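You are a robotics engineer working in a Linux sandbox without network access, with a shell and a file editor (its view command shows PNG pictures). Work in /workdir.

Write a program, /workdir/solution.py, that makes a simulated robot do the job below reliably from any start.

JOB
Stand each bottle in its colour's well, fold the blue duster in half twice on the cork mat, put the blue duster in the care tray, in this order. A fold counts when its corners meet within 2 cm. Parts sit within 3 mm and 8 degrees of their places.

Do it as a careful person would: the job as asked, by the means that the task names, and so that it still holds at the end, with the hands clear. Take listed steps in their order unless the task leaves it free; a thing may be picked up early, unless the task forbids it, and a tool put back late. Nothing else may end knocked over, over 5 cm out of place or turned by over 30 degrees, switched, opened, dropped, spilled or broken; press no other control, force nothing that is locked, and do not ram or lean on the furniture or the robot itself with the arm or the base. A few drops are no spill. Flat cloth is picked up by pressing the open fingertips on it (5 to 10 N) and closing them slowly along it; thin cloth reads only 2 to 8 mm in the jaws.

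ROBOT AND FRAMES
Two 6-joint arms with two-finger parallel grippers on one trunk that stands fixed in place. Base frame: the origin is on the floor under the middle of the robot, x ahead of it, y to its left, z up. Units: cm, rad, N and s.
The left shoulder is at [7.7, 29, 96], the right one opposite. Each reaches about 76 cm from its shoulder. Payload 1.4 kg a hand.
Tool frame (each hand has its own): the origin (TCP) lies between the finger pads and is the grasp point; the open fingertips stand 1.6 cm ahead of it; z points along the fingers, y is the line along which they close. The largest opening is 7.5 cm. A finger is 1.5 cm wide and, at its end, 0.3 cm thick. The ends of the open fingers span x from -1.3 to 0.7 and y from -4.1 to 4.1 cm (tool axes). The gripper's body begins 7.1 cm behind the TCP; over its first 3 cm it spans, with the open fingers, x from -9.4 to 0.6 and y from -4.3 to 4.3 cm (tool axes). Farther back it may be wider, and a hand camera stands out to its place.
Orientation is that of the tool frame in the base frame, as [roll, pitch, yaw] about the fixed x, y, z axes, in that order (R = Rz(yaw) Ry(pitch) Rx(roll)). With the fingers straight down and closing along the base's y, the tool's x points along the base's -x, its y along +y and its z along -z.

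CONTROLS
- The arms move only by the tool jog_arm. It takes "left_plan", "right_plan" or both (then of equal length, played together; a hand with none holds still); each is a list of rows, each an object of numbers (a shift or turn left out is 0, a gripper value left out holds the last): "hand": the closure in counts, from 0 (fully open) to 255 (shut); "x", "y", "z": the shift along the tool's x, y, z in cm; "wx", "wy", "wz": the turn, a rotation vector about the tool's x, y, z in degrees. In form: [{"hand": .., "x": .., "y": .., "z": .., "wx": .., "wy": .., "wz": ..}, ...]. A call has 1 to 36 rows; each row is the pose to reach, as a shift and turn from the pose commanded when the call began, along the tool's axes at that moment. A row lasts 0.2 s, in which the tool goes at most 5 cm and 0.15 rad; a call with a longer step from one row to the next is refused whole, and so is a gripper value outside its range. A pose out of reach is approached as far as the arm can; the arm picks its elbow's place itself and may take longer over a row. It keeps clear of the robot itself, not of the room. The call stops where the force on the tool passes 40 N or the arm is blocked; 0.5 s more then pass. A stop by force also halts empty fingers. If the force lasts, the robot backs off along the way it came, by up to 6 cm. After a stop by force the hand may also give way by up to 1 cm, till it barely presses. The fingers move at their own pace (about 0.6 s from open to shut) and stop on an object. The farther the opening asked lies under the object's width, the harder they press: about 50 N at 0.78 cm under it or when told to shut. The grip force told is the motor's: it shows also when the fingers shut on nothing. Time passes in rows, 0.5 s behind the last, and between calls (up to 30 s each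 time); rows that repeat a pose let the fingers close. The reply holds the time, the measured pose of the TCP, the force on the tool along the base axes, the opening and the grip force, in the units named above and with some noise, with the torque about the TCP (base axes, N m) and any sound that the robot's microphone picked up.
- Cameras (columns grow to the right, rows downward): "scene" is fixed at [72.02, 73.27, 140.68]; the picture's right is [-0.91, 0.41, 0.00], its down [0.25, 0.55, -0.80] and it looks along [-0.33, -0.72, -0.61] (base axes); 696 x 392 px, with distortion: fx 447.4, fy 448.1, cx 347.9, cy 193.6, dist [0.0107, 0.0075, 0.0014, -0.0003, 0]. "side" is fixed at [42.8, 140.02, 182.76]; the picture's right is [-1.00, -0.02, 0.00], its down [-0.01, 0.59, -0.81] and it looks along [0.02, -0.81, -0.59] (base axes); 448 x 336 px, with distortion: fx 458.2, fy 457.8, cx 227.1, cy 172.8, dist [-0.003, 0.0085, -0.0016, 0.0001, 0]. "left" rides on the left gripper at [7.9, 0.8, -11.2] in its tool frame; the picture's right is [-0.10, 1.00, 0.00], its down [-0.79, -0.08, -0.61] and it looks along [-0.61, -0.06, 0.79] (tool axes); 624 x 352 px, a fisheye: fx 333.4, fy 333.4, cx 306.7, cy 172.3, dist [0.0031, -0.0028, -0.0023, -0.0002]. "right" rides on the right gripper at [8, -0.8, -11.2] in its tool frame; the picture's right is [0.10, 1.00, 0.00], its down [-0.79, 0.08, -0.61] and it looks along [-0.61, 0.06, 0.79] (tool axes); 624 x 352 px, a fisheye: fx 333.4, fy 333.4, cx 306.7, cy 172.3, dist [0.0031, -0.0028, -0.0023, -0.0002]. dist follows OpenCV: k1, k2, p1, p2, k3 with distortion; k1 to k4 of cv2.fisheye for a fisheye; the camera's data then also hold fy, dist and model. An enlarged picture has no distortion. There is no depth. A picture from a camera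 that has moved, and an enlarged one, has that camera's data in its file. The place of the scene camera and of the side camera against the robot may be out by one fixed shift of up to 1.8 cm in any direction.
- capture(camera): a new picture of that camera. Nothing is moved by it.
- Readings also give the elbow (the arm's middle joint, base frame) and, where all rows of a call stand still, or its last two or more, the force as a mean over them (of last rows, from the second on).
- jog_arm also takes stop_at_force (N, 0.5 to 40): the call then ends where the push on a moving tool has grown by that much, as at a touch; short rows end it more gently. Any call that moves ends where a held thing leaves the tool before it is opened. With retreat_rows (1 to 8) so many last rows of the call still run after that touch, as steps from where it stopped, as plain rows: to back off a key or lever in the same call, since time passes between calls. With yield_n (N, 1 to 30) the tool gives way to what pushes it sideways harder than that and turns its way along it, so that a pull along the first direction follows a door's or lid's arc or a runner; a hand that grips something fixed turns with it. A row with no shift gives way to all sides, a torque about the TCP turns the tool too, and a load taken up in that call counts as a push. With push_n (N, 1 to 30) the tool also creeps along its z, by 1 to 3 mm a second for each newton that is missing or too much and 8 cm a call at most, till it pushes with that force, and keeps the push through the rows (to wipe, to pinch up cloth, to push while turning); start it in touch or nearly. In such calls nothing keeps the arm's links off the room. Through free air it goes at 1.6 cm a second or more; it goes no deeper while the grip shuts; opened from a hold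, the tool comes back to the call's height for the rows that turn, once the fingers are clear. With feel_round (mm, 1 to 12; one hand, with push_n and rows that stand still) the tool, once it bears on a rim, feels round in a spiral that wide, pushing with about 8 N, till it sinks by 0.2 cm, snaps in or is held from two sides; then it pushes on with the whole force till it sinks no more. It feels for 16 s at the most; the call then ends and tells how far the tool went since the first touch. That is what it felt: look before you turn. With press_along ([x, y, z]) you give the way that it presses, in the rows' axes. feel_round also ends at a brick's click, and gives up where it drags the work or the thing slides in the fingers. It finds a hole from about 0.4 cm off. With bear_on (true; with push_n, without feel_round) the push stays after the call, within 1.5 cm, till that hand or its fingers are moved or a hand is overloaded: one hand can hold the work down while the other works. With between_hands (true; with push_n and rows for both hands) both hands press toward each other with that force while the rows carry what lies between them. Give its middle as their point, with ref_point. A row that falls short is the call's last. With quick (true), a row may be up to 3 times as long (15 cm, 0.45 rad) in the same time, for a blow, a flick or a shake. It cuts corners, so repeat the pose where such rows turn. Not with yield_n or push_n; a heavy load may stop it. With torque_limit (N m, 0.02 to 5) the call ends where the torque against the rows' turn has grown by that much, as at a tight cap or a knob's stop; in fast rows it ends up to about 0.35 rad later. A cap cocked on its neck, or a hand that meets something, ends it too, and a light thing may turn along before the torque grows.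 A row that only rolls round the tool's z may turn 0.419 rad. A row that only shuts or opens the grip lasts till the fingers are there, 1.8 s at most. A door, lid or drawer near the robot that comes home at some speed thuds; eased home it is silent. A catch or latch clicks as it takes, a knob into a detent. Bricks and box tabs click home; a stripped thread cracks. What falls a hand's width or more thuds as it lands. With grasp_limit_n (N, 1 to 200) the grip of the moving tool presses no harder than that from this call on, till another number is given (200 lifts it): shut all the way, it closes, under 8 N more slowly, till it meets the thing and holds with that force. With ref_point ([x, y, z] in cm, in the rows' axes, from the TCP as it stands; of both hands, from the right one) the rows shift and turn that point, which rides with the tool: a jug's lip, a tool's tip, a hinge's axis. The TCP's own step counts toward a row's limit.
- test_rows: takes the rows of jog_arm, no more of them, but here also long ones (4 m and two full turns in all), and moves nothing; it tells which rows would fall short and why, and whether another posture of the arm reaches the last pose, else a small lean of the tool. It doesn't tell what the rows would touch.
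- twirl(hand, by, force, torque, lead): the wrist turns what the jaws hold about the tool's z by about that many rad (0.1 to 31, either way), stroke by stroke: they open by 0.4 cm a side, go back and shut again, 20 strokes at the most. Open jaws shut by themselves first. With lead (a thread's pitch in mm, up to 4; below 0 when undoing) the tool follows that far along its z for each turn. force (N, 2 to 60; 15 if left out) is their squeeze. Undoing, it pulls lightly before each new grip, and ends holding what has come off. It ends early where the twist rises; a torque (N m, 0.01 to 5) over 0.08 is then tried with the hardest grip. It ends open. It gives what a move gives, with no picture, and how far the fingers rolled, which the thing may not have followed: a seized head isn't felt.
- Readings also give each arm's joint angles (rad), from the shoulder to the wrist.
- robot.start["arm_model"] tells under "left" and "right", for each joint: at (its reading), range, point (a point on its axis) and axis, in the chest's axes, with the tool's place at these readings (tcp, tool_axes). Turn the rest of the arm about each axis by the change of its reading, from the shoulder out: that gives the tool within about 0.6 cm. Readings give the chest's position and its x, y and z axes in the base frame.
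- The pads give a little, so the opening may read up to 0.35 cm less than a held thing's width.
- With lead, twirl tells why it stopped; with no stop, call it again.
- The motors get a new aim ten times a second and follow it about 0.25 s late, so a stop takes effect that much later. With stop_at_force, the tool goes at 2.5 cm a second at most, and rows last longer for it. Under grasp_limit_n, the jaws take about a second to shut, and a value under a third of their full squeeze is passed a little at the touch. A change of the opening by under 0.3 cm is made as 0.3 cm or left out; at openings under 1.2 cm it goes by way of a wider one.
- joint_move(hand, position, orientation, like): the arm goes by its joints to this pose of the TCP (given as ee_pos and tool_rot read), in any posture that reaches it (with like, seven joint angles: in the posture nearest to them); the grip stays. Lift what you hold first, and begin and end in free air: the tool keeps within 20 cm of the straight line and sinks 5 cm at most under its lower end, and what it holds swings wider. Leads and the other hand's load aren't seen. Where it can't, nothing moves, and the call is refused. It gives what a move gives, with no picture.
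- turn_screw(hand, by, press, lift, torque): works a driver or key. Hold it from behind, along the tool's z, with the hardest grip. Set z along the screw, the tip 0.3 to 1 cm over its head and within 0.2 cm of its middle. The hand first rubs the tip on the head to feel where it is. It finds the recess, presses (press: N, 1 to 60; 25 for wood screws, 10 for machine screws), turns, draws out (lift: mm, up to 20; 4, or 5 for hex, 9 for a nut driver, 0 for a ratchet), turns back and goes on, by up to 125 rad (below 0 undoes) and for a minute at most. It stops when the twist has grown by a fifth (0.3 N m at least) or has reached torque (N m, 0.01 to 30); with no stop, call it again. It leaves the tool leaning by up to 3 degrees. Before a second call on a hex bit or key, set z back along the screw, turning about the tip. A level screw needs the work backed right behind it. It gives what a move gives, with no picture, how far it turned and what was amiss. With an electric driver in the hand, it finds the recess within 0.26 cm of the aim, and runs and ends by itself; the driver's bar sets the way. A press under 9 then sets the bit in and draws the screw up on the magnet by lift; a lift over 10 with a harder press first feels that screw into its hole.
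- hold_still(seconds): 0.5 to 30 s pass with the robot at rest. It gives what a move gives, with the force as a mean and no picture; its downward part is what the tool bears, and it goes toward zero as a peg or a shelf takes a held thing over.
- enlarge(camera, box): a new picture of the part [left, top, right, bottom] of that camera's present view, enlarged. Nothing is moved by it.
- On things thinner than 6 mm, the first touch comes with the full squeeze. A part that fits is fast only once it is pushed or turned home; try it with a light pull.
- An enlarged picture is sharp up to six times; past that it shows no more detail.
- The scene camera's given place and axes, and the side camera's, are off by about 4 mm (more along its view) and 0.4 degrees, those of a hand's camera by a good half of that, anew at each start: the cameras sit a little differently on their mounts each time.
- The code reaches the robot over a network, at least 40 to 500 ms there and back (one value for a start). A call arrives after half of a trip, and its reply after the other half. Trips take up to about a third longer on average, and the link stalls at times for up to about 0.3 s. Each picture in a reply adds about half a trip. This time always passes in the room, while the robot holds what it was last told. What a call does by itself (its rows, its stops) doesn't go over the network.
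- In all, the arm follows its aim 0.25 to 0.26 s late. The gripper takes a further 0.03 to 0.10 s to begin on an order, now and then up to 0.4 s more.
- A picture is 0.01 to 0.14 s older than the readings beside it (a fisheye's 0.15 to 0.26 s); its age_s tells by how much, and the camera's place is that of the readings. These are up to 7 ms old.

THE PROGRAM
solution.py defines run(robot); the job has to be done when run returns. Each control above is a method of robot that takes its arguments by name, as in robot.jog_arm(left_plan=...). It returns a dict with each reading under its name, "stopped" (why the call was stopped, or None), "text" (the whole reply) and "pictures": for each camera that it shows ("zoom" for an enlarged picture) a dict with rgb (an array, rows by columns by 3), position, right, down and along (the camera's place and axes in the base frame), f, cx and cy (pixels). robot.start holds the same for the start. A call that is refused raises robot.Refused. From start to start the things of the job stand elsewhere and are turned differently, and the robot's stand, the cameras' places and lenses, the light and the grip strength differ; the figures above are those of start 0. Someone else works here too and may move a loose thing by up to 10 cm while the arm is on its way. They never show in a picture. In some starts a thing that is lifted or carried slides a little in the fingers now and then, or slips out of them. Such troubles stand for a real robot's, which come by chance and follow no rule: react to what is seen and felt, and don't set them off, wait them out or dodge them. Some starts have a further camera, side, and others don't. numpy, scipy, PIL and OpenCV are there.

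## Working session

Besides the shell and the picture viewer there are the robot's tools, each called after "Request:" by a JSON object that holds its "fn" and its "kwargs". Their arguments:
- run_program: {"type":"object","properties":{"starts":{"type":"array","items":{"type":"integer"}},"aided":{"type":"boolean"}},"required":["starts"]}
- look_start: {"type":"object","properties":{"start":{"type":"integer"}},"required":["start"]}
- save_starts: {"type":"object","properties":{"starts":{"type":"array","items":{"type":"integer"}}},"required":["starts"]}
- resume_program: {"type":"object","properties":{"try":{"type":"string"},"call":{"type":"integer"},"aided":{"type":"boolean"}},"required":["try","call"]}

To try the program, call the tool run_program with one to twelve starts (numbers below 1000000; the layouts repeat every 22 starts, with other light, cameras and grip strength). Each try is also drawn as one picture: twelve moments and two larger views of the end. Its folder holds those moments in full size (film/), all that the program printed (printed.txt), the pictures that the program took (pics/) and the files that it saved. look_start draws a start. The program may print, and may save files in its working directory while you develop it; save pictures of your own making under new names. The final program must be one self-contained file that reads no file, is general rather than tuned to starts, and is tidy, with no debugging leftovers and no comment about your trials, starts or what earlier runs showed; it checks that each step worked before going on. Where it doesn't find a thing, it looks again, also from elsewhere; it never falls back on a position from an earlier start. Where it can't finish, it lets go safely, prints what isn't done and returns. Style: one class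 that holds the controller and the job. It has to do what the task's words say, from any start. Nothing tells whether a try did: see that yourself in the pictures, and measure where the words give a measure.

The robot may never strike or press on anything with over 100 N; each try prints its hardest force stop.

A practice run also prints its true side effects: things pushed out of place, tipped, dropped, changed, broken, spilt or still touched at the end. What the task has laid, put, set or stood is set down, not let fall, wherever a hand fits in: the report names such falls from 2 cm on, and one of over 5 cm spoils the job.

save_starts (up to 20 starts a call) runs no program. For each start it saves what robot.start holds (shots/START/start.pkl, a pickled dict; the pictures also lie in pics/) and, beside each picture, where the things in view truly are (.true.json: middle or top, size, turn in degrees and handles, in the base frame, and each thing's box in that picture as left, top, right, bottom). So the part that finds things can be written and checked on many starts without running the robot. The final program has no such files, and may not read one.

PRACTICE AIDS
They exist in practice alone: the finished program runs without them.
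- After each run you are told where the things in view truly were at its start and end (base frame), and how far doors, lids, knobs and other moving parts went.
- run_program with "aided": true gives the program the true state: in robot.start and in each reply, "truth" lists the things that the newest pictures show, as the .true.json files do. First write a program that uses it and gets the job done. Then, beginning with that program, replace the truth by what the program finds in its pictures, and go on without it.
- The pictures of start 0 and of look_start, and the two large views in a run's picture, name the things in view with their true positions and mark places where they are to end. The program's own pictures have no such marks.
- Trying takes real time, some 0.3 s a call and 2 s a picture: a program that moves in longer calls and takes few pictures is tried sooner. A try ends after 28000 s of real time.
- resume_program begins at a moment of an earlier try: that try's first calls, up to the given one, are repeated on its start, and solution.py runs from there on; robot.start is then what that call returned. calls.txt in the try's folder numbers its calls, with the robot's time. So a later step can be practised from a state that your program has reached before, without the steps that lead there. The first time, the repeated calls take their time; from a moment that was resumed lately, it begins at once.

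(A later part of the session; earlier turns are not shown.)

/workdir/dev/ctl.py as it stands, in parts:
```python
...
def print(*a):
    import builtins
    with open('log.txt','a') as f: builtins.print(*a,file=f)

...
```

```bash
cd /workdir; sed -n 256,330p bak/src_095/60_fold.py; grep -n "def re\|def lay\|def even\|def draw" bak/src_094/60_fold.py; grep -n "def lay_square_again" -A25 bak/src_094/60_fold.py | head -50
```

```text
        for _ in range(self.rounds):
            if self.state["t"] > self.v["until"] + 80 * folds:
                break
            if not keeper:
                self.let_go(HANDS)
            duster = self.survey_duster(keeper)
            box = box_of(duster)
            shown = folds_shown(box)
            shorts = {shares: shortfall(duster, box, shares)[0] for shares in ((1, 1), (1, 0), (0, 1), (0, 0))}
            curled = [shares for shares, short in shorts.items() if short > (1.8 if shares == (1, 0) else 1.0)]
            self.note("BOX", folds, keeper, shown, box.at(0, 0) - self.mat[:2], np.degrees(bearing(box.ahead)), box.size, box.filled, np.array(list(shorts.values())), self.state["t"])
            self.stage("survey%d" % folds, at=duster.middle, size=32 if folds < 2 else 20)
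            if keeper and duster.area > 0.7 * DUSTER_SIDE ** 2:
                keeper = None
            elif not keeper and self.past_rim(duster.middle) > 0:
                folds = 0
                self.take_out(self.look_into_tray())
            elif folds == 2 and box.size.max() < 19 and todo:
                op = todo.pop(0)
                self.note("OP", op)
                if op == "drag":
                    self.draw_even(duster, box)
                elif op == "tuck":
                    self.tuck("left", duster, box)
                else:
                    self.square_up("left", duster, box, *op)
            elif folds == 2 and box.size.max() < 19:
                if self.stow(duster, box):
                    for op in self.v["tray"] + [None]:
                        duster = self.look_into_tray()
                        box = box_of(duster)
                        self.note("BOX tray", box.at(0.5, 0.5) - self.tray.bed, np.degrees(bearing(box.ahead)), box.size, box.filled,
                                  np.array([shortfall(duster, box, shares)[0] for shares in shorts]), self.state["t"])
                        self.stage("tray", at=self.tray.bed, size=26)
                        self.note("OP", op)
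                        if op and self.past_rim(duster.middle) > 0:
                            self.square_up("right", duster, box, *op)
                    if self.state["t"] > self.v["until"] - 60:
                        return
                    folds = 0
            elif folds == 1 and shown == 1 and box.filled > 0.985 and max(shorts.values()) < 1.5:
                folds = 1 + self.fold_strip(duster, box)
                todo = list(self.v["mat"])
            elif folds == 1 and abs(box.size[0] - HALF_SIDE) < 1.5 and box.size[1] > 20 and relaid < 3:
                relaid += 1
                self.lay_strip_again(duster, box)
            elif shown == 0 and not keeper and curled and not ironed:
                self.iron_corners(duster, box, curled)
                ironed = True
            elif shown == 0 and not keeper and max(shorts.values()) < 2.2:
                folds = int(self.fold_in_half(duster, box))
            else:
                folds, ironed, relaid, keeper = 0, False, 0, self.spread(duster, keeper)
        raise Unfinished("the duster could not be folded and put in the tray")
24:    def draw_out(self, wishes, by_corners):
99:    def lay_down(self, lanes, way, facings, lean):
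112:    def lay_strip(self, span):
133:    def lay_strip_again(self, duster, box):
172:    def lay_square(self):
200:    def even_out(self, duster, box):
```

```bash
cd /workdir; python3 - <<'E'
import glob,re
for r in sorted(glob.glob('runs/098_*')):
    out=[]
    for l in open(r+'/log.txt'):
        if l.startswith('DID'):
            w=l.split(); n=w[1]; res=l.split('->')[1].split(' t ')[0].strip()
            if n=='pinch': out.append('p'+('!' if res=='False' else '')+'/'.join(x[1:] if float(x)<1 else '-' for x in w[-2:]))
            if n=='hang': out.append('H'+res[:4])
            if n=='spread': out.append('>'+res[0]+' t'+w[-4][:3]+' |')
            if n in('take_out','fold_in_half','stow','stand_bottles','iron_corners'): out.append('\n     '+n+' '+w[-4][:3])
    print(r[-3:],' '.join(out))
E
```

```text
233 
     stand_bottles 128 p-/.18 p!.00/.18 H0.00 >r t175 | p.18/.18 H33.1 >l t211 | p.18/.07 H23.2 >l t250 | p!-/- 
     iron_corners 274 p.18/.22 
     fold_in_half 332 p.44/- p.37/- p.55/- p.52/- p.52/- p-/.26 
     stow 534 p-/.63 H0.00 
     take_out 593 p-/.26 p.59/.26 H10.9 >l t649 | p.55/.18 H21.6 >r t686 | p!.00/.18 p.37/.18 H18.9 >l t740 | p.26/.18 H21.5 >r t776 | p.15/.18 H11.3 >l t815 | p!.15/.00 p!.15/- >N t852 | p-/.22 p.26/.22 H19.4 >l t901 | p!-/- p!-/- 
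     iron_corners 948
264 
     stand_bottles 423 p-/.15 p.30/.15 H33.7 >l t478 | p.28/.15 H20.1 >r t521 | p.20/.15 H25.7 >N t560 | p!-/- 
     iron_corners 577 p.20/.20 
     fold_in_half 634 p.30/- p.20/- p.28/- p.35/- p.33/- p-/.35 
     stow 851 p-/.45 H0.00 
     take_out 904 p!-/.00 p!-/.00 >N t931 |
265 
     stand_bottles 154 p-/.26 p.31/.26 H32.7 >l t213 | p.31/.16 H22.4 >r t262 | p.08/.16 H26.5 >N t304 | p.21/.18 
     fold_in_half 384 p.29/- p.21/- p.31/- p.55/- p.34/- p-/.29 
     stow 631 p-/.13 p-/.62 H0.00 
     take_out 726 p-/.21 p.23/.21 H14.9 >l t790 | p.23/.21 H25.2 >r t840 | >N t844 | p-/.23 p.18/.23 H27.2 >l t907 | p!.18/- p!.18/- >N t933 |
266 
     stand_bottles 188 p-/.20 p.23/.20 H30.5 >l t241 | p!.23/.00 p.23/.17 H21.5 >r t314 | p!-/- 
     iron_corners 342 p-/.13 p.17/.13 H27.6 >N t407 | p!-/- 
     iron_corners 425 p.20/.20 
     fold_in_half 490 p.76/- p.26/.13 p.23/.20 p.23/.26 p.23/.86 p-/.20 p.20/.20 H27.9 >l t786 | p.20/.17 H32.5 >r t827 | p.17/.17 H26.4 >N t866 | p-/.26 p.17/.26 H24.5 >N t918 | p-/.26 p.17/.26 H24.5 >N t968 |
267 
     stand_bottles 157 p-/.17 p.43/.17 H33.7 >l t209 | p!.43/.00 p.43/.17 H20.3 >r t268 | p-/.23 p.17/.23 H26.4 >N t324 | p!-/- p!-/- 
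     iron_corners 356 p.26/.20 
     fold_in_half 418 p.23/.20 p.69/- p.26/.30 p.26/- p!.00/- p.33/- p.20/- p.20/- p.26/- p-/.30 
     stow 779 p-/.20 p-/.20 p-/.17 p-/.20 p-/.46 H0.00 
     take_out 928
269 
     stand_bottles 244 p-/.26 p.15/.26 H33.9 >l t307 | p!.15/.00 p!.15/.00 >N t354 | p!-/.00 p.18/.00 H0.00 >l t402 | p.18/.18 H38.4 >r t448 | p!.00/.18 p.18/.18 H25.3 >N t509 | p!-/- 
     iron_corners 529 p.18/.22 
     fold_in_half 598 p.89/- p.37/- p.18/- p.33/- p.22/- p-/.33 
     stow 827 p-/.22 p-/.22 p-/.18 H0.00 
     take_out 956
270 
     stand_bottles 133 p-/.26 p.26/.26 H28.5 >l t186 | p.26/.18 H21.6 >r t225 | p.18/.18 H25.5 >N t265 | p.22/.19 
     fold_in_half 305 p.24/- p.35/- p-/- p-/- p!-/- p-/.30 
     stow 492 p-/- p-/- p-/- p-/- p-/.86 H0.00 
     take_out 628 p-/.21 p!.00/.21 H0.00 >r t682 | >N t684 | p-/.26 p.19/.26 H23.3 >l t747 | p.19/.19 H17.5 >r t785 | p.19/.19 H23.0 >l t825 | p-/.21 p.18/.21 H26.0 >N t885 | p!-/- p!-/- p!-/- p!-/- 
     iron_corners 949
271 
     stand_bottles 164 p-/.22 p.20/.22 H40.1 >l t212 | p.20/.14 H26.7 >r t248 | p.22/.22 
     fold_in_half 299 p.39/- p.39/- p.62/- p.59/- p.36/- p-/.39 
     stow 498 p-/.25 H0.00 
     take_out 559 p-/.14 p!.00/.14 H0.00 >r t610 | p.14/.14 H18.9 >l t642 | >N t645 | p!-/- p.17/- H0.00 >l t680 | p!.17/- p.17/.22 H38.7 >r t728 | p.20/.22 H23.6 >l t766 | p-/.17 p.14/.17 H27.2 >N t825 | p!-/- p!-/- 
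     iron_corners 856 p.22/.20 
     fold_in_half 905 p.42/-
273 
     stand_bottles 184 p-/.17 p.32/.17 H30.3 >l t245 | p.32/.14 H20.3 >r t296 | p.21/.14 H25.1 >N t339 | p.21/.28 
     fold_in_half 403 p.49/- p.35/- p.53/- p.45/- p.38/- p-/.24 
     stow 636 p-/.28 H0.00 
     take_out 709 p-/.24 p.17/.24 H11.9 >l t771 | p.17/.17 H24.1 >r t812 | p-/.24 p.21/.24 H27.2 >N t880 | p-/.17 p.28/.17 H26.8 >N t933 |
274 
     stand_bottles 169 p-/.16 p.27/.16 H33.8 >l t230 | p.27/.14 H20.7 >r t274 | p.16/.14 H27.0 >N t321 | p.22/.19 
     fold_in_half 369 p.27/- p.30/- p-/- p-/- p!-/- p-/.27 
     stow 589 p-/- p-/- p-/- p-/- p-/.49 H0.00 
     take_out 758 p-/.19 p.08/.19 H10.8 >r t822 | p!-/.19 p.22/.19 H19.5 >l t888 | p.22/.19 H24.2 >N t937 |
275 
     stand_bottles 202 p-/.17 p.21/.17 H34.5 >l t259 | p.21/.15 H23.4 >r t298 | p-/.22 p.17/.22 H26.8 >N t360 | p!-/- 
     iron_corners 379 p.20/.22 
     fold_in_half 426 p.85/- p.25/- p.48/- p.66/- p.60/- p-/.29 
     stow 642 p-/.24 p-/.22 p-/.22 p-/.20 p-/.20 H0.00 
     take_out 804 p-/.83 p.17/.83 H31.7 >l t870 | p.17/.22 H20.1 >r t911 | p.15/.22 H25.4 >N t957 |
281 
     stand_bottles 136 p-/.16 p.21/.16 H26.2 >l t184 | p.21/.18 H19.7 >r t222 | p.16/.18 H26.5 >N t259 | p!-/- 
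     iron_corners 276 p.21/.19 
     fold_in_half 326 p.26/- p.22/.21 p.26/- p.23/.22 p.22/.26 p!.26/.00 p!.23/.00 p!.22/.00 p.22/.16 p!.21/.00 p-/.20 p!.00/.20 H0.00 >r t728 | p.19/.20 H32.9 >l t765 | p.19/.16 H30.1 >N t805 | p-/.16 p.16/.16 H29.7 >l t852 | p!.16/.00 p.16/.18 H33.8 >r t905 | p.18/.16 H23.0 >l t941 |
```

```bash
cd /workdir; ls src; wc -l src/*; cat src/00_head.py
```

```text
00_head.py
10_geom.py
20_outline.py
30_ctl.py
40_bottles.py
50_duster.py
60_fold.py
  102 src/00_head.py
  377 src/10_geom.py
   86 src/20_outline.py
  411 src/30_ctl.py
  354 src/40_bottles.py
  212 src/50_duster.py
  349 src/60_fold.py
 1891 total
"""Stand three bottles in their wells, fold the duster twice on the cork mat, put it in the tray.

Lengths are in cm and angles in rad unless a name says otherwise. All places are in a world
frame that is tied to the cork mat: its edges locate the fixed cameras and calibrate both arms.
"""
import contextlib
import itertools
import time
from types import SimpleNamespace

import cv2
import numpy as np
from scipy import ndimage
from scipy.optimize import least_squares
from scipy.spatial.transform import Rotation

HANDS = ("left", "right")
SIDES = {"left": 1, "right": -1}
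OTHER = {"left": "right", "right": "left"}
UP = np.array([0.0, 0.0, 1.0])
AHEAD = np.array([1.0, 0.0])
DOWN = np.diag([-1.0, 1.0, -1.0])
SQUARE = np.array([[-0.5, -0.5], [0.5, -0.5], [0.5, 0.5], [-0.5, 0.5]])

# The gripper.
FULL_OPENING = 7.5
FINGERTIP = np.array([0.2, 0.0, 1.6])
STEADYING_TIME = 0.35  # s: a hand camera's picture is older than the readings
# Balls (x, y, z, radius in tool axes) that hold the hand behind its fingers, camera included.
HAND_BALLS = np.array([
    [-2, -2.2, -8.6, 2.7], [-2, 2.2, -8.6, 2.7], [-7, -2.2, -8.6, 2.7], [-7, 2.2, -8.6, 2.7],
    [-4.4, 0, -12.5, 3.8], [-4.4, 0, -17, 4.2], [-9, 0, -17, 3.8],
    [1.5, 0, -12, 1.1], [3.5, 0, -12, 1.1], [5.5, 0, -12, 1.1], [8.2, 0, -11.7, 2.0]])
# The same for one finger, with y counted from its pad.
FINGER_BALLS = np.array([[0, 0.2, 0.9, 0.7], [-0.8, 0.4, -1, 1.1], [-1.8, 0.7, -3.2, 1.6],
                         [-2.5, 1.0, -5.6, 2.1], [-6, 1.0, -5.8, 2.0]])

# Balls at the corners by which the arms meet each other: in the axes of the tool, of the wrist's
# last and first link, and of the forearm.
TOOL_CORNERS = np.array([[-0.8, 3.6, 0.5, 0.5], [0, 5.3, -2.5, 0.5], [-1.4, 6.4, -8.8, 0.1],
                         [-5.1, 7.0, -6.2, 0.4], [-9.6, 5.8, -6.3, 0.5], [-9.2, 1.9, -9.9, 0.3],
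                         [0, 1.4, -9.4, 0.4]])
ARM_CORNERS = (
    np.r_[TOOL_CORNERS, TOOL_CORNERS * [1, -1, 1, 1],
          [[-4.4, 0, -11.4, 1.7], [-4.7, 0, -15.9, 3], [1.4, 0, -12.3, 0.6], [5, 0, -12.8, 0.4],
           [9, 0, -12.2, 0.9]]],
    np.array([[-1.2, 0, -1.4, 2.9]]),
    np.array([[-7.1, 0, 0.5, 3.1], [-6.8, 0, -2.3, 3], [1.2, 0, -1.4, 2.5]]),
    np.array([[0.2, 0, 0.6, 4.8], [-0.4, 0, -3.5, 3.8], [-0.4, 0, -8.7, 2.5], [-0.9, 0, -13.8, 2.7],
              [0, 0, -19.7, 4], [0, 2.2, -24, 5], [0, -2.2, -24, 5]]))

# How far out from a shoulder and how far up a hand camera meets the shelf and the arm's column.
SHELF_CORNER, COLUMN_CORNER = (12.0, -7.0), (8.0, 9.0)

HANDS_APART = 2.5
SPARE_MARGINS = np.array([0.1] * 6 + [0.15, 0.2, 0.2, 0.25])
WRIST_GIVE = 0.001  # rad for each N cm on the wrist's pitch joint

# Sizes of the things of the job.
MAT_SIDE, MAT_THICKNESS, WALL_FROM_MAT_MIDDLE = 42.0, 0.3, 66.0
COLOURS = ("red", "yellow", "green")
BOTTLE_RADIUS, BOTTLE_HEIGHT, LABEL_SPAN = 1.78, 10.8, (2.5, 7.5)
CAP_RADIUS, CAP_SPAN, CAP_MIDDLE = 1.04, (8.95, 10.75), 9.85
RING_RADII = 2.07, 2.8
TRAY_SIZE, TRAY_HEIGHT, TRAY_FLOOR = np.array([29.6, 23.6]), 3.0, 0.6
BED_SIDE, WELLS_FROM_TRAY_MIDDLE, WELLS_FROM_TRAY_BED = 22.0, 11.6, 14.6

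# How a bottle is handled: height of the grip on it, opening of the fingers, their force in N,
# the hand's distance for a last look, and the lift that clears the tray's rim.
BOTTLE_GRASP_HEIGHT, BOTTLE_OPENING, BOTTLE_GRIP, STAND_OFF, CARRY_HEIGHT = 5.8, 6.0, 40, 8.5, 4.0
FLATTEST_HOLD, LONGEST_SLIDE, SWING_HEIGHT = 0.8, 1.5, 13.0

# The duster's side, open and folded, and the cells of its map.
DUSTER_SIDE, HALF_SIDE, SIZE_TOLERANCE, MAP_STEP = 29.7, 14.7, 1.2, 0.2
# The push in N for a pinch, the pull in N that makes the duster taut and what the arms then give,
# and the height at which a standing ridge is taken.
PINCH_FORCE, TAUT_FORCE, TAUT_STRETCH, NIP_HEIGHT = 7, 6, 0.7, 1.1

# Ways of the fingertips that draw the duster over the mat: distances ahead and heights.
DRAW_BY_EDGE = (-6, 27), (2, 21.5), (14, 10), (21, 4.5), (25, 3)
DRAW_BY_DIAGONAL = (-5, 21), (3, 16), (12, 7), (18, 3)
DRAW_BY_CORNER = (-3, 35), (6, 30), (18, 19), (25, 10)
DRAW_BACK = (31.5, 33), (31.5, 28.5), (24.5, 21.5), (13.5, 10.5), (6, 4.5), (1.5, 2.6)
DRAW_BY_CREASE = (21, 16), (19, 13), (11, 11), (6, 7), (2.5, 4), (0, 2.5)
DRAW_EVEN = (10, 3), (6, 4), (0, 2.4)
# The way into the tray: distances ahead and to the left of its bed's middle, and heights.
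DRAW_INTO_TRAY = (1.5, 14, 7), (2, 6, 6.5), (1, -1, 5), (-1.8, -4.8, 3.6), (-5, -6.9, 2.6)

# The untidiness up to which the folded duster counts as neat, the time in s after which twice as
# much will do, and the time in s at which the job is given up.
NEAT, PATIENCE, LONGEST_JOB = 0.8, 1800, 4200

# Spread of an arm's errors: joint offsets, sag of three joints, base shift, base turn,
# shift and turn of the hand camera on its mount.
ARM_SPREAD = np.r_[[0.035] * 6, [0.01] * 3, [2.0] * 3, [0.015] * 3, [0.2] * 3, [0.005] * 3]
CAMERA_SPREAD = np.r_[[1.0] * 3, [0.007] * 3]


class Unfinished(Exception):
    """A step of the job could not be done."""
```

```bash
cd /workdir; cat src/60_fold.py
```

```text
    # ------------------------------------------------------------ opening the duster

    def work_place(self):
        """Where the open duster's near right corner belongs: on the mat, with all in reach."""
        corner = rectangle(self.mat, self.mat_yaw, MAT_SIDE - 2.6)[0]
        return np.array([max(corner[0], self.arms["right"].base[0] + 28), corner[1]])

    def hang(self, wishes):
        """Lift the duster clear of the mat, square it to the robot and pull it taut.

        Returns the span between the hands, or 0 if only one holds it."""
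        tips = np.array([self.tip(hand) for hand in wishes])
        first, half = tips.mean(0), (tips[0] - tips[-1]) * [0.5, 0.5, 0]
        last = self.on_mat(self.work_place() + [-6, DUSTER_SIDE / 2], DUSTER_SIDE + 3.5)
        spin = UP * wrap(np.pi / 2 - bearing(half))
        self.lead({hand: [first + (last - first) * [part ** 2, part, np.sin(part * np.pi / 2)]
                          + side * turn(spin * part) @ half for part in (0.25, 0.5, 0.75, 1)]
                   for hand, side in zip(wishes, (1, -1))}, wishes)
        if self.holds_duster(*HANDS):
            half = np.array([0, 0.7 * DUSTER_SIDE, 0])
            self.lead({"left": [last + half], "right": [last - half]}, wishes, stop_at_force=TAUT_FORCE)
        return self.span() * self.holds_duster(*HANDS)

    def draw_out(self, wishes, by_corners):
        """Hang the duster up and draw it out over the mat, as far as what hangs under the hands
        is long: away from the robot, so that its free corners come to lie near.

        If it is held `by_corners` and these are a side apart, lay it down toward the robot and
        let go of it."""
        span = self.hang(wishes) - TAUT_STRETCH
        if idle := [hand for hand in HANDS if not self.holds_duster(hand)]:
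            self.park(*idle)
        right = self.work_place() + [0, 9 if idle else np.clip((DUSTER_SIDE - span) / 2, -2, 5)]
        lanes = {"left": right + [0, 6 if idle else max(span, 18)], "right": right}
        lanes = {hand: lanes[hand] for hand in HANDS if hand not in idle}
        self.duster_place = self.work_place() + DUSTER_SIDE / 2
        if by_corners and 23 < span < DUSTER_SIDE:
            self.sweep(lanes, AHEAD, DRAW_BACK[:2], wishes, 3.5)
            self.sweep(lanes, AHEAD, DRAW_BACK[2:], {hand: wishes[hand] + [0.6, 0, 0] for hand in wishes}, 3.5)
            self.release({hand: 1.5 * np.array([-1, side]) for hand, side in SIDES.items()})
        else:
            path = DRAW_BY_CORNER if idle else DRAW_BY_DIAGONAL if span > DUSTER_SIDE else DRAW_BY_EDGE
            self.sweep(lanes, AHEAD, path, wishes, 3.5)

    def take_tip(self, hand, duster, cost, holding, bite):
        """Pinch the best tip of the outline that the hand can reach. Tells whether there was one."""
        for tip in tips_by(duster, cost)[:3]:
            spots = {hand: spot_at_tip(duster, tip, bite)}
            apart = all(norm(spots[hand].anchor - self.tip(other)[:2]) > 8 for other in holding)
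            if stances := apart and self.pinch_stances(spots, holding):
                self.pinch(spots, stances, duster, 1.5)
                return True
        return False

    def take_trailing_corner(self, hand, keeper, duster):
        """Pinch the tip that lies nearest to the robot while the `keeper` holds the duster."""
        def cost(tips):
            return tips[:, 0] + 0.15 * abs(tips[:, 1] - self.tip(keeper)[1])

        if self.take_tip(hand, duster, cost, [keeper], 2.2) and not self.holds_duster(hand):
            self.take_tip(hand, self.survey_duster(keeper), cost, [keeper], 2.8)
        return self.holds_duster(hand)

    def spread(self, duster, keeper):
        """Hang the duster up by two tips and draw it out. Returns the hand that still holds it.

        What hangs lowest and then trails is a corner. The free hand takes that, and the other
        lets go in its turn, till the two hold the ends of one edge."""
        if keeper:
            order = keeper, OTHER[keeper]
            if not self.take_trailing_corner(OTHER[keeper], keeper, duster):
                return None
            by_corners, self.holds_corner = self.holds_corner, True
        else:
            order = "right", "left"
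            by_corners = self.holds_corner = duster.area > 0.77 * DUSTER_SIDE ** 2
            for hand in order:
                self.take_tip(hand, duster, lambda tips: 0.5 * tips[:, 0] - SIDES[hand] * tips[:, 1],
                              list(filter(self.holds_duster, HANDS)), 2.6)
        holders = list(filter(self.holds_duster, HANDS))
        if not holders:
            return None
        spin = wrap(np.pi / 2 - bearing(self.tip("left") - self.tip("right"))) * (len(holders) - 1)
        if len(holders) == 1:
            self.park(OTHER[holders[0]])
        self.draw_out({hand: upright(np.clip(self.stance(hand)[2] + spin, -1.2, 1.2)) for hand in holders},
                      by_corners)
        holders = list(filter(self.holds_duster, order))
        self.let_go(holders[:-1])
        return holders[-1] if holders else None

    def iron_corners(self, duster, curled):
        """Stroke the open duster's curled corners flat: one finger holds, the other goes outward."""
        for shares in curled:
            hand, start = HANDS[1 - shares[1]], max(5.6, 2 * duster.shortfalls[shares] + 1.5)
            spot = scoop(duster.box.at(*shares), inward_from(duster.box, shares), start, 1.3,
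                         step=-0.1, end=min(start + 1, 7.3))
            self.try_pinch({hand: spot}, duster, 3.0)
            if shares != curled[-1]:
                self.park(hand)

    def take_out(self):
        """Lift the duster out of the tray and lay it on the mat."""
        duster = self.look_into_tray()
        if duster and self.try_pinch({"right": ridge(duster.middle, direction(self.tray.yaw), 5.0, 0.4)}, duster):
            self.lead({"right": [self.on_mat(duster.middle - [3, 0], 26)]})
            self.draw_out({"right": upright(0.4)}, False)

    # ------------------------------------------------------------ folding the duster

    def lay_down(self, lanes, facings, lean):
        """Lift the duster by a crease, so that its halves hang side by side, and draw it down on
        the mat toward the robot. Tells whether it was held to the end."""
        self.sweep({hand: self.tip(hand)[:2] for hand in lanes}, AHEAD, [(0, DRAW_BY_CREASE[0][1])], None, 3)
        for path, tilt in ((DRAW_BY_CREASE[:1], 0.2), (DRAW_BY_CREASE[1:], lean)):
            self.sweep(lanes, AHEAD, path, {hand: np.r_[tilt * AHEAD, facings[hand]] for hand in lanes}, 3)
        held = self.holds_duster(*lanes)
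        self.release(dict.fromkeys(lanes, -1.5 * AHEAD))
        self.duster_place = np.mean(list(lanes.values()), 0) + (HALF_SIDE / 2 - 2) * AHEAD
        return held

    def lay_strip(self, span):
        """Lay down the halved duster that the hands hold at both ends of its crease."""
        crease = self.work_place() + [5, DUSTER_SIDE / 2]
        return self.lay_down({hand: crease + [0, side * span / 2] for hand, side in SIDES.items()},
                             {hand: -side * np.pi / 2 for hand, side in SIDES.items()}, 0.7)

    def fold_in_half(self, duster):
        """Pinch the open duster at both ends of its middle line, lift that and lay it down. Tells
        whether it came to that.

        If a pinch misses the middle, the next one there is begun a little aside."""
        box = duster.box
        spots = {hand: ridge(box.at(0.5, 0.5 + side * 0.43) + side * self.nudges[hand] * box.ahead,
                             -side * box.left, 4.5) for hand, side in SIDES.items()}
        if not self.try_pinch(spots, duster):
            return False
        for hand, side in SIDES.items():
            left, right = self.halves_seen(hand, -side * box.left, [1.5, 2.5, 3.5])
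            self.nudges[hand] = 0.3 * np.sign(left - right) if abs(left - right) > 1.4 else 0.0
        return not any(self.nudges.values()) and self.lay_strip(self.span())

    def fold_once(self):
        """Spread the duster till it lies open and flat, and fold it in half."""
        keeper, ironed, misses = None, False, 0
        while True:
            duster = self.examine(keeper)
            flat = not keeper and misses < 4 and has_size(duster.box, [DUSTER_SIDE - 0.2] * 2, 0.955)
            curled = [shares for shares, short in duster.shortfalls.items()
                      if short > (1.8 if shares == (1, 0) else 1.0)]
            if keeper and duster.area > 0.7 * DUSTER_SIDE ** 2:
                keeper = None
            elif not keeper and self.past_rim(duster.middle) > 0:
                self.take_out()
            elif flat and curled and not ironed:
                self.iron_corners(duster, curled)
                ironed = True
            elif flat and max(duster.shortfalls.values()) < 2.2:
                if self.fold_in_half(duster):
                    return
                misses += 1
            else:
                keeper, ironed, misses = self.spread(duster, keeper), False, 0

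    def lay_strip_again(self, duster):
        """Take the halved duster at both ends of its crease, pull that taut and lay it down anew."""
        box = duster.box
        spots = {hand: scoop(box.at(0, 0.5 + side * 0.41), box.ahead, 2.2, 3.8,
                             bearing(box.ahead) - side * np.pi / 2, step=0.15) for hand, side in SIDES.items()}
        if self.try_pinch(spots, duster):
            stances = {hand: self.stance(hand) for hand in HANDS}
            middle = np.mean([self.tip(hand) for hand in HANDS], 0)[:2] + 3 * box.ahead
            self.sweep({hand: self.tip(hand)[:2] for hand in HANDS}, AHEAD, [(3, 10)], stances)
            self.lead({hand: [self.on_mat(middle + side * 0.55 * DUSTER_SIDE * box.left, 10)]
                       for hand, side in SIDES.items()}, stances, stop_at_force=TAUT_FORCE)
            if self.holds_duster(*HANDS):
                self.lay_strip(self.span() - TAUT_STRETCH)

    def nip(self, hand, place, facing):
        """Let go of a standing ridge, straddle it at another place, shut the fingers on it and
        lift it a little."""
        stance = self.stances_for([{hand: self.on_mat(place, NIP_HEIGHT)}], {hand: upright(facing)},
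                                  {hand: self.stance(hand)}, [hand])[0][hand]
        self.set_fingers([hand], 5.0)
        poses = [self.tip_pose(self.on_mat(place, level), stance) for level in (4, NIP_HEIGHT + 1, NIP_HEIGHT)]
        position, axes = self.pose(hand)
        self.move({hand: [(position + 1.5 * UP, axes), *poses[:2]]}, 2.0)
        self.settle({hand: poses[2]}, 0.2)
        self.jog({hand: [make_row(opening=opening) for opening in (4, 3, 2, 1, 0, 0, 0)]})
        self.shift(hand, UP)

    def fold_strip(self, duster):
        """Raise a ridge across the middle of the halved duster, lift it by that and lay it down.
        Tells whether it came to that.

        Only at the first crease does a pinch take both layers. The ridge that it leaves is pinched
        again farther along, and must have drawn in both halves alike and far enough."""
        box, start = duster.box, duster.box.at(0, 0.5)
        aside = self.strip_nudge - 0.3 * direction(self.outward("left", start)) @ box.left
        if not self.try_pinch({"left": ridge(start + 0.3 * box.ahead + aside * box.left, box.ahead, 6.0)}, duster):
            return False
        start += box.left * ((self.tip("left")[:2] - start) @ box.left)
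        self.nip("left", start + 6.5 * box.ahead, bearing(box.ahead))
        left, right = self.halves_seen("left", box.ahead, [0.0])
        if abs(left - right) > 1.7:
            self.strip_nudge = np.clip(self.strip_nudge + 0.2 * np.sign(left - right), -0.4, 0.4)
            return False
        if left + right > DUSTER_SIDE - 3.85 or not self.holds_duster("left") or self.opening("left") > 0.75:
            return False
        end = np.minimum(self.work_place() + [9, 21], self.mat[:2] + [-1.5, 5])
        return self.lay_down({"left": end}, {"left": np.pi / 2}, 0.9)

    def fold_again(self):
        """Fold the halved duster in half, once it lies neatly. Tells whether it came to that."""
        for _ in range(10):
            duster = self.examine()
            if abs(duster.box.size[0] - HALF_SIDE) > 1.5 or duster.box.size[1] < 20:
                break
            if not has_size(duster.box, [HALF_SIDE, DUSTER_SIDE], 0.985) or max(duster.shortfalls.values()) > 1.5:
                self.lay_strip_again(duster)
            elif self.fold_strip(duster):
                return True
        return False

    def take_middle(self, hand, duster):
        """Pinch the folded duster at the corner where its creases meet: all layers are joined there."""
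        inward = inward_from(duster.box, (0, 0))
        rim = duster.box.at(0, 0) + duster.shortfalls[0, 0] * inward
        return self.try_pinch({hand: scoop(rim, inward, 2.4, 4.2, step=0.3)}, duster, 1.5)

    def draw_even(self):
        """Draw the folded duster along the mat by the corner where its creases meet, which pulls
        the slack out of its layers and brings it within both hands' reach. Tells whether it did."""
        for _ in range(3):
            duster = self.examine()
            if self.beyond_mending(duster):
                break
            self.park("right", heading=-0.5)
            if self.take_middle("left", duster):
                way = inward_from(duster.box, (0, 0))
                end = self.tip("left")[:2] - 12 * way
                self.sweep({"left": end}, way, DRAW_EVEN, {"left": np.r_[0.6 * way, self.stance("left")[2]]})
                self.release({"left": -1.2 * way})
                self.duster_place = end + 9 * way
                return True
        return False

    def push_corners_together(self, hand, duster):
        """Shut the fingers across the folded duster's free corners, clear of the tray's rim."""
        inward = inward_from(duster.box, (1, 1))
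        place = duster.box.at(1, 1) + max(2.4, duster.shortfalls[1, 1] + 1.0) * inward
        widths = [width for width in (7.0, 6.0, 5.0)
                  if abs(self.past_rim(place + np.outer([-width / 2, width / 2], across(inward)))).min() > 1.5]
        if widths:
            lean = 0.65 * (self.past_rim(place) > 0)
            self.try_pinch({hand: ridge(place, -inward, widths[0], lean)}, duster, 0.5)
            if self.tip(hand)[2] < self.mat[2] + 5:
                self.release({hand: np.zeros(2)}, 1.5)

    def leeway(self):
        """How untidy the folded duster may look: the more, the longer the job has taken."""
        return NEAT * 2 ** (self.state["t"] // PATIENCE)

    def beyond_mending(self, duster):
        return duster is None or untidiness(duster) > self.leeway() + 1.5

    def square_up(self, hand, look):
        """Push the folded duster's corners together till it looks neat. Tells whether it does."""
        duster = look()
        for pushes in range(4):
            if self.beyond_mending(duster) or pushes >= 2 and untidiness(duster) < NEAT:
                break
            self.push_corners_together(hand, duster)
            duster = look()
        return duster is not None and untidiness(duster) < self.leeway()

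    # ------------------------------------------------------------ stowing the duster

    def look_into_tray(self):
        """Map the duster along the bed's diagonal, between the fingers; None if it isn't in the bed."""
        facing = self.tray.yaw + 0.85
        tip = self.on_mat(self.tray.bed - 9 * direction(facing), 20)
        stance = self.stances_for([{"right": tip}], {"right": upright(facing)})[0]["right"]
        self.travel({"left": self.lookout("left", 0.1), "right": self.tip_pose(tip, stance)}, FULL_OPENING)
        duster = self.look_at_duster(["right"], [])
        return duster if duster and self.past_rim(duster.middle) > 0 else None

    def stow(self):
        """Take the folded duster by the corner where its creases meet and draw it over the rim
        into the tray. Tells whether it came to that."""
        for _ in range(3):
            duster = self.examine()
            if self.beyond_mending(duster):
                break
            if self.take_middle("right", duster):
                inward = inward_from(duster.box, (0, 0))
                self.sweep({"right": self.tip("right")[:2]}, -inward, [(2, 3), (4, 6)],
                           {"right": np.r_[0.3 * inward, self.stance("right")[2]]})
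                self.find_tray([self.look(name) for name in self.fixed])
                axes = np.array([direction(self.tray.yaw), across(direction(self.tray.yaw))])
                way = [self.on_mat(self.tray.bed + np.array(place) @ axes, height) for *place, height in DRAW_INTO_TRAY]
                diagonal = unit(axes.sum(0))
                self.lead({"right": way}, {"right": np.r_[0.5 * diagonal, self.tray.yaw - np.pi / 4]}, 2.5)
                self.release({"right": -1.2 * diagonal})
                self.duster_place = self.tray.bed
                return True
        return False

    def fold_and_stow_duster(self):
        """Fold the duster twice and put it in the tray; begin anew where a step has left it untidy."""
        while True:
            self.fold_once()
            if (self.fold_again() and self.draw_even() and self.square_up("left", self.examine)
                    and self.stow() and self.square_up("right", self.look_into_tray)):
                return

    # ------------------------------------------------------------ the job

    def let_go_safely(self):
        if self.tray is not None:
            if self.holds_bottle():
                self.set_bottle_down()
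                self.let_go_of_bottle()
            self.let_go(HANDS)
            self.park(*HANDS)

    def carry_out(self):
        """Do the steps in their order, each anew after a trouble; tell what is left undone."""
        steps = {"find the cork mat": self.get_bearings,
                 "stand each bottle in its well": self.stand_bottles,
                 "fold the duster twice and put it in the tray": self.fold_and_stow_duster}
        troubles = []
        while steps and len(troubles) < 3 and self.state["t"] < LONGEST_JOB:
            name = next(iter(steps))
            try:
                steps[name]()
                del steps[name]
            except (Unfinished, self.robot.Refused) as trouble:
                troubles.append(str(trouble))
                with contextlib.suppress(self.robot.Refused):
                    self.let_go_safely()
        if steps:
            print(f"Not done: {'; '.join(steps)}. Troubles: {'; '.join(troubles)}.")
        else:
            print("The bottles stand in their wells and the folded duster lies in the tray.")


def run(robot):
    CareKitJob(robot).carry_out()
```

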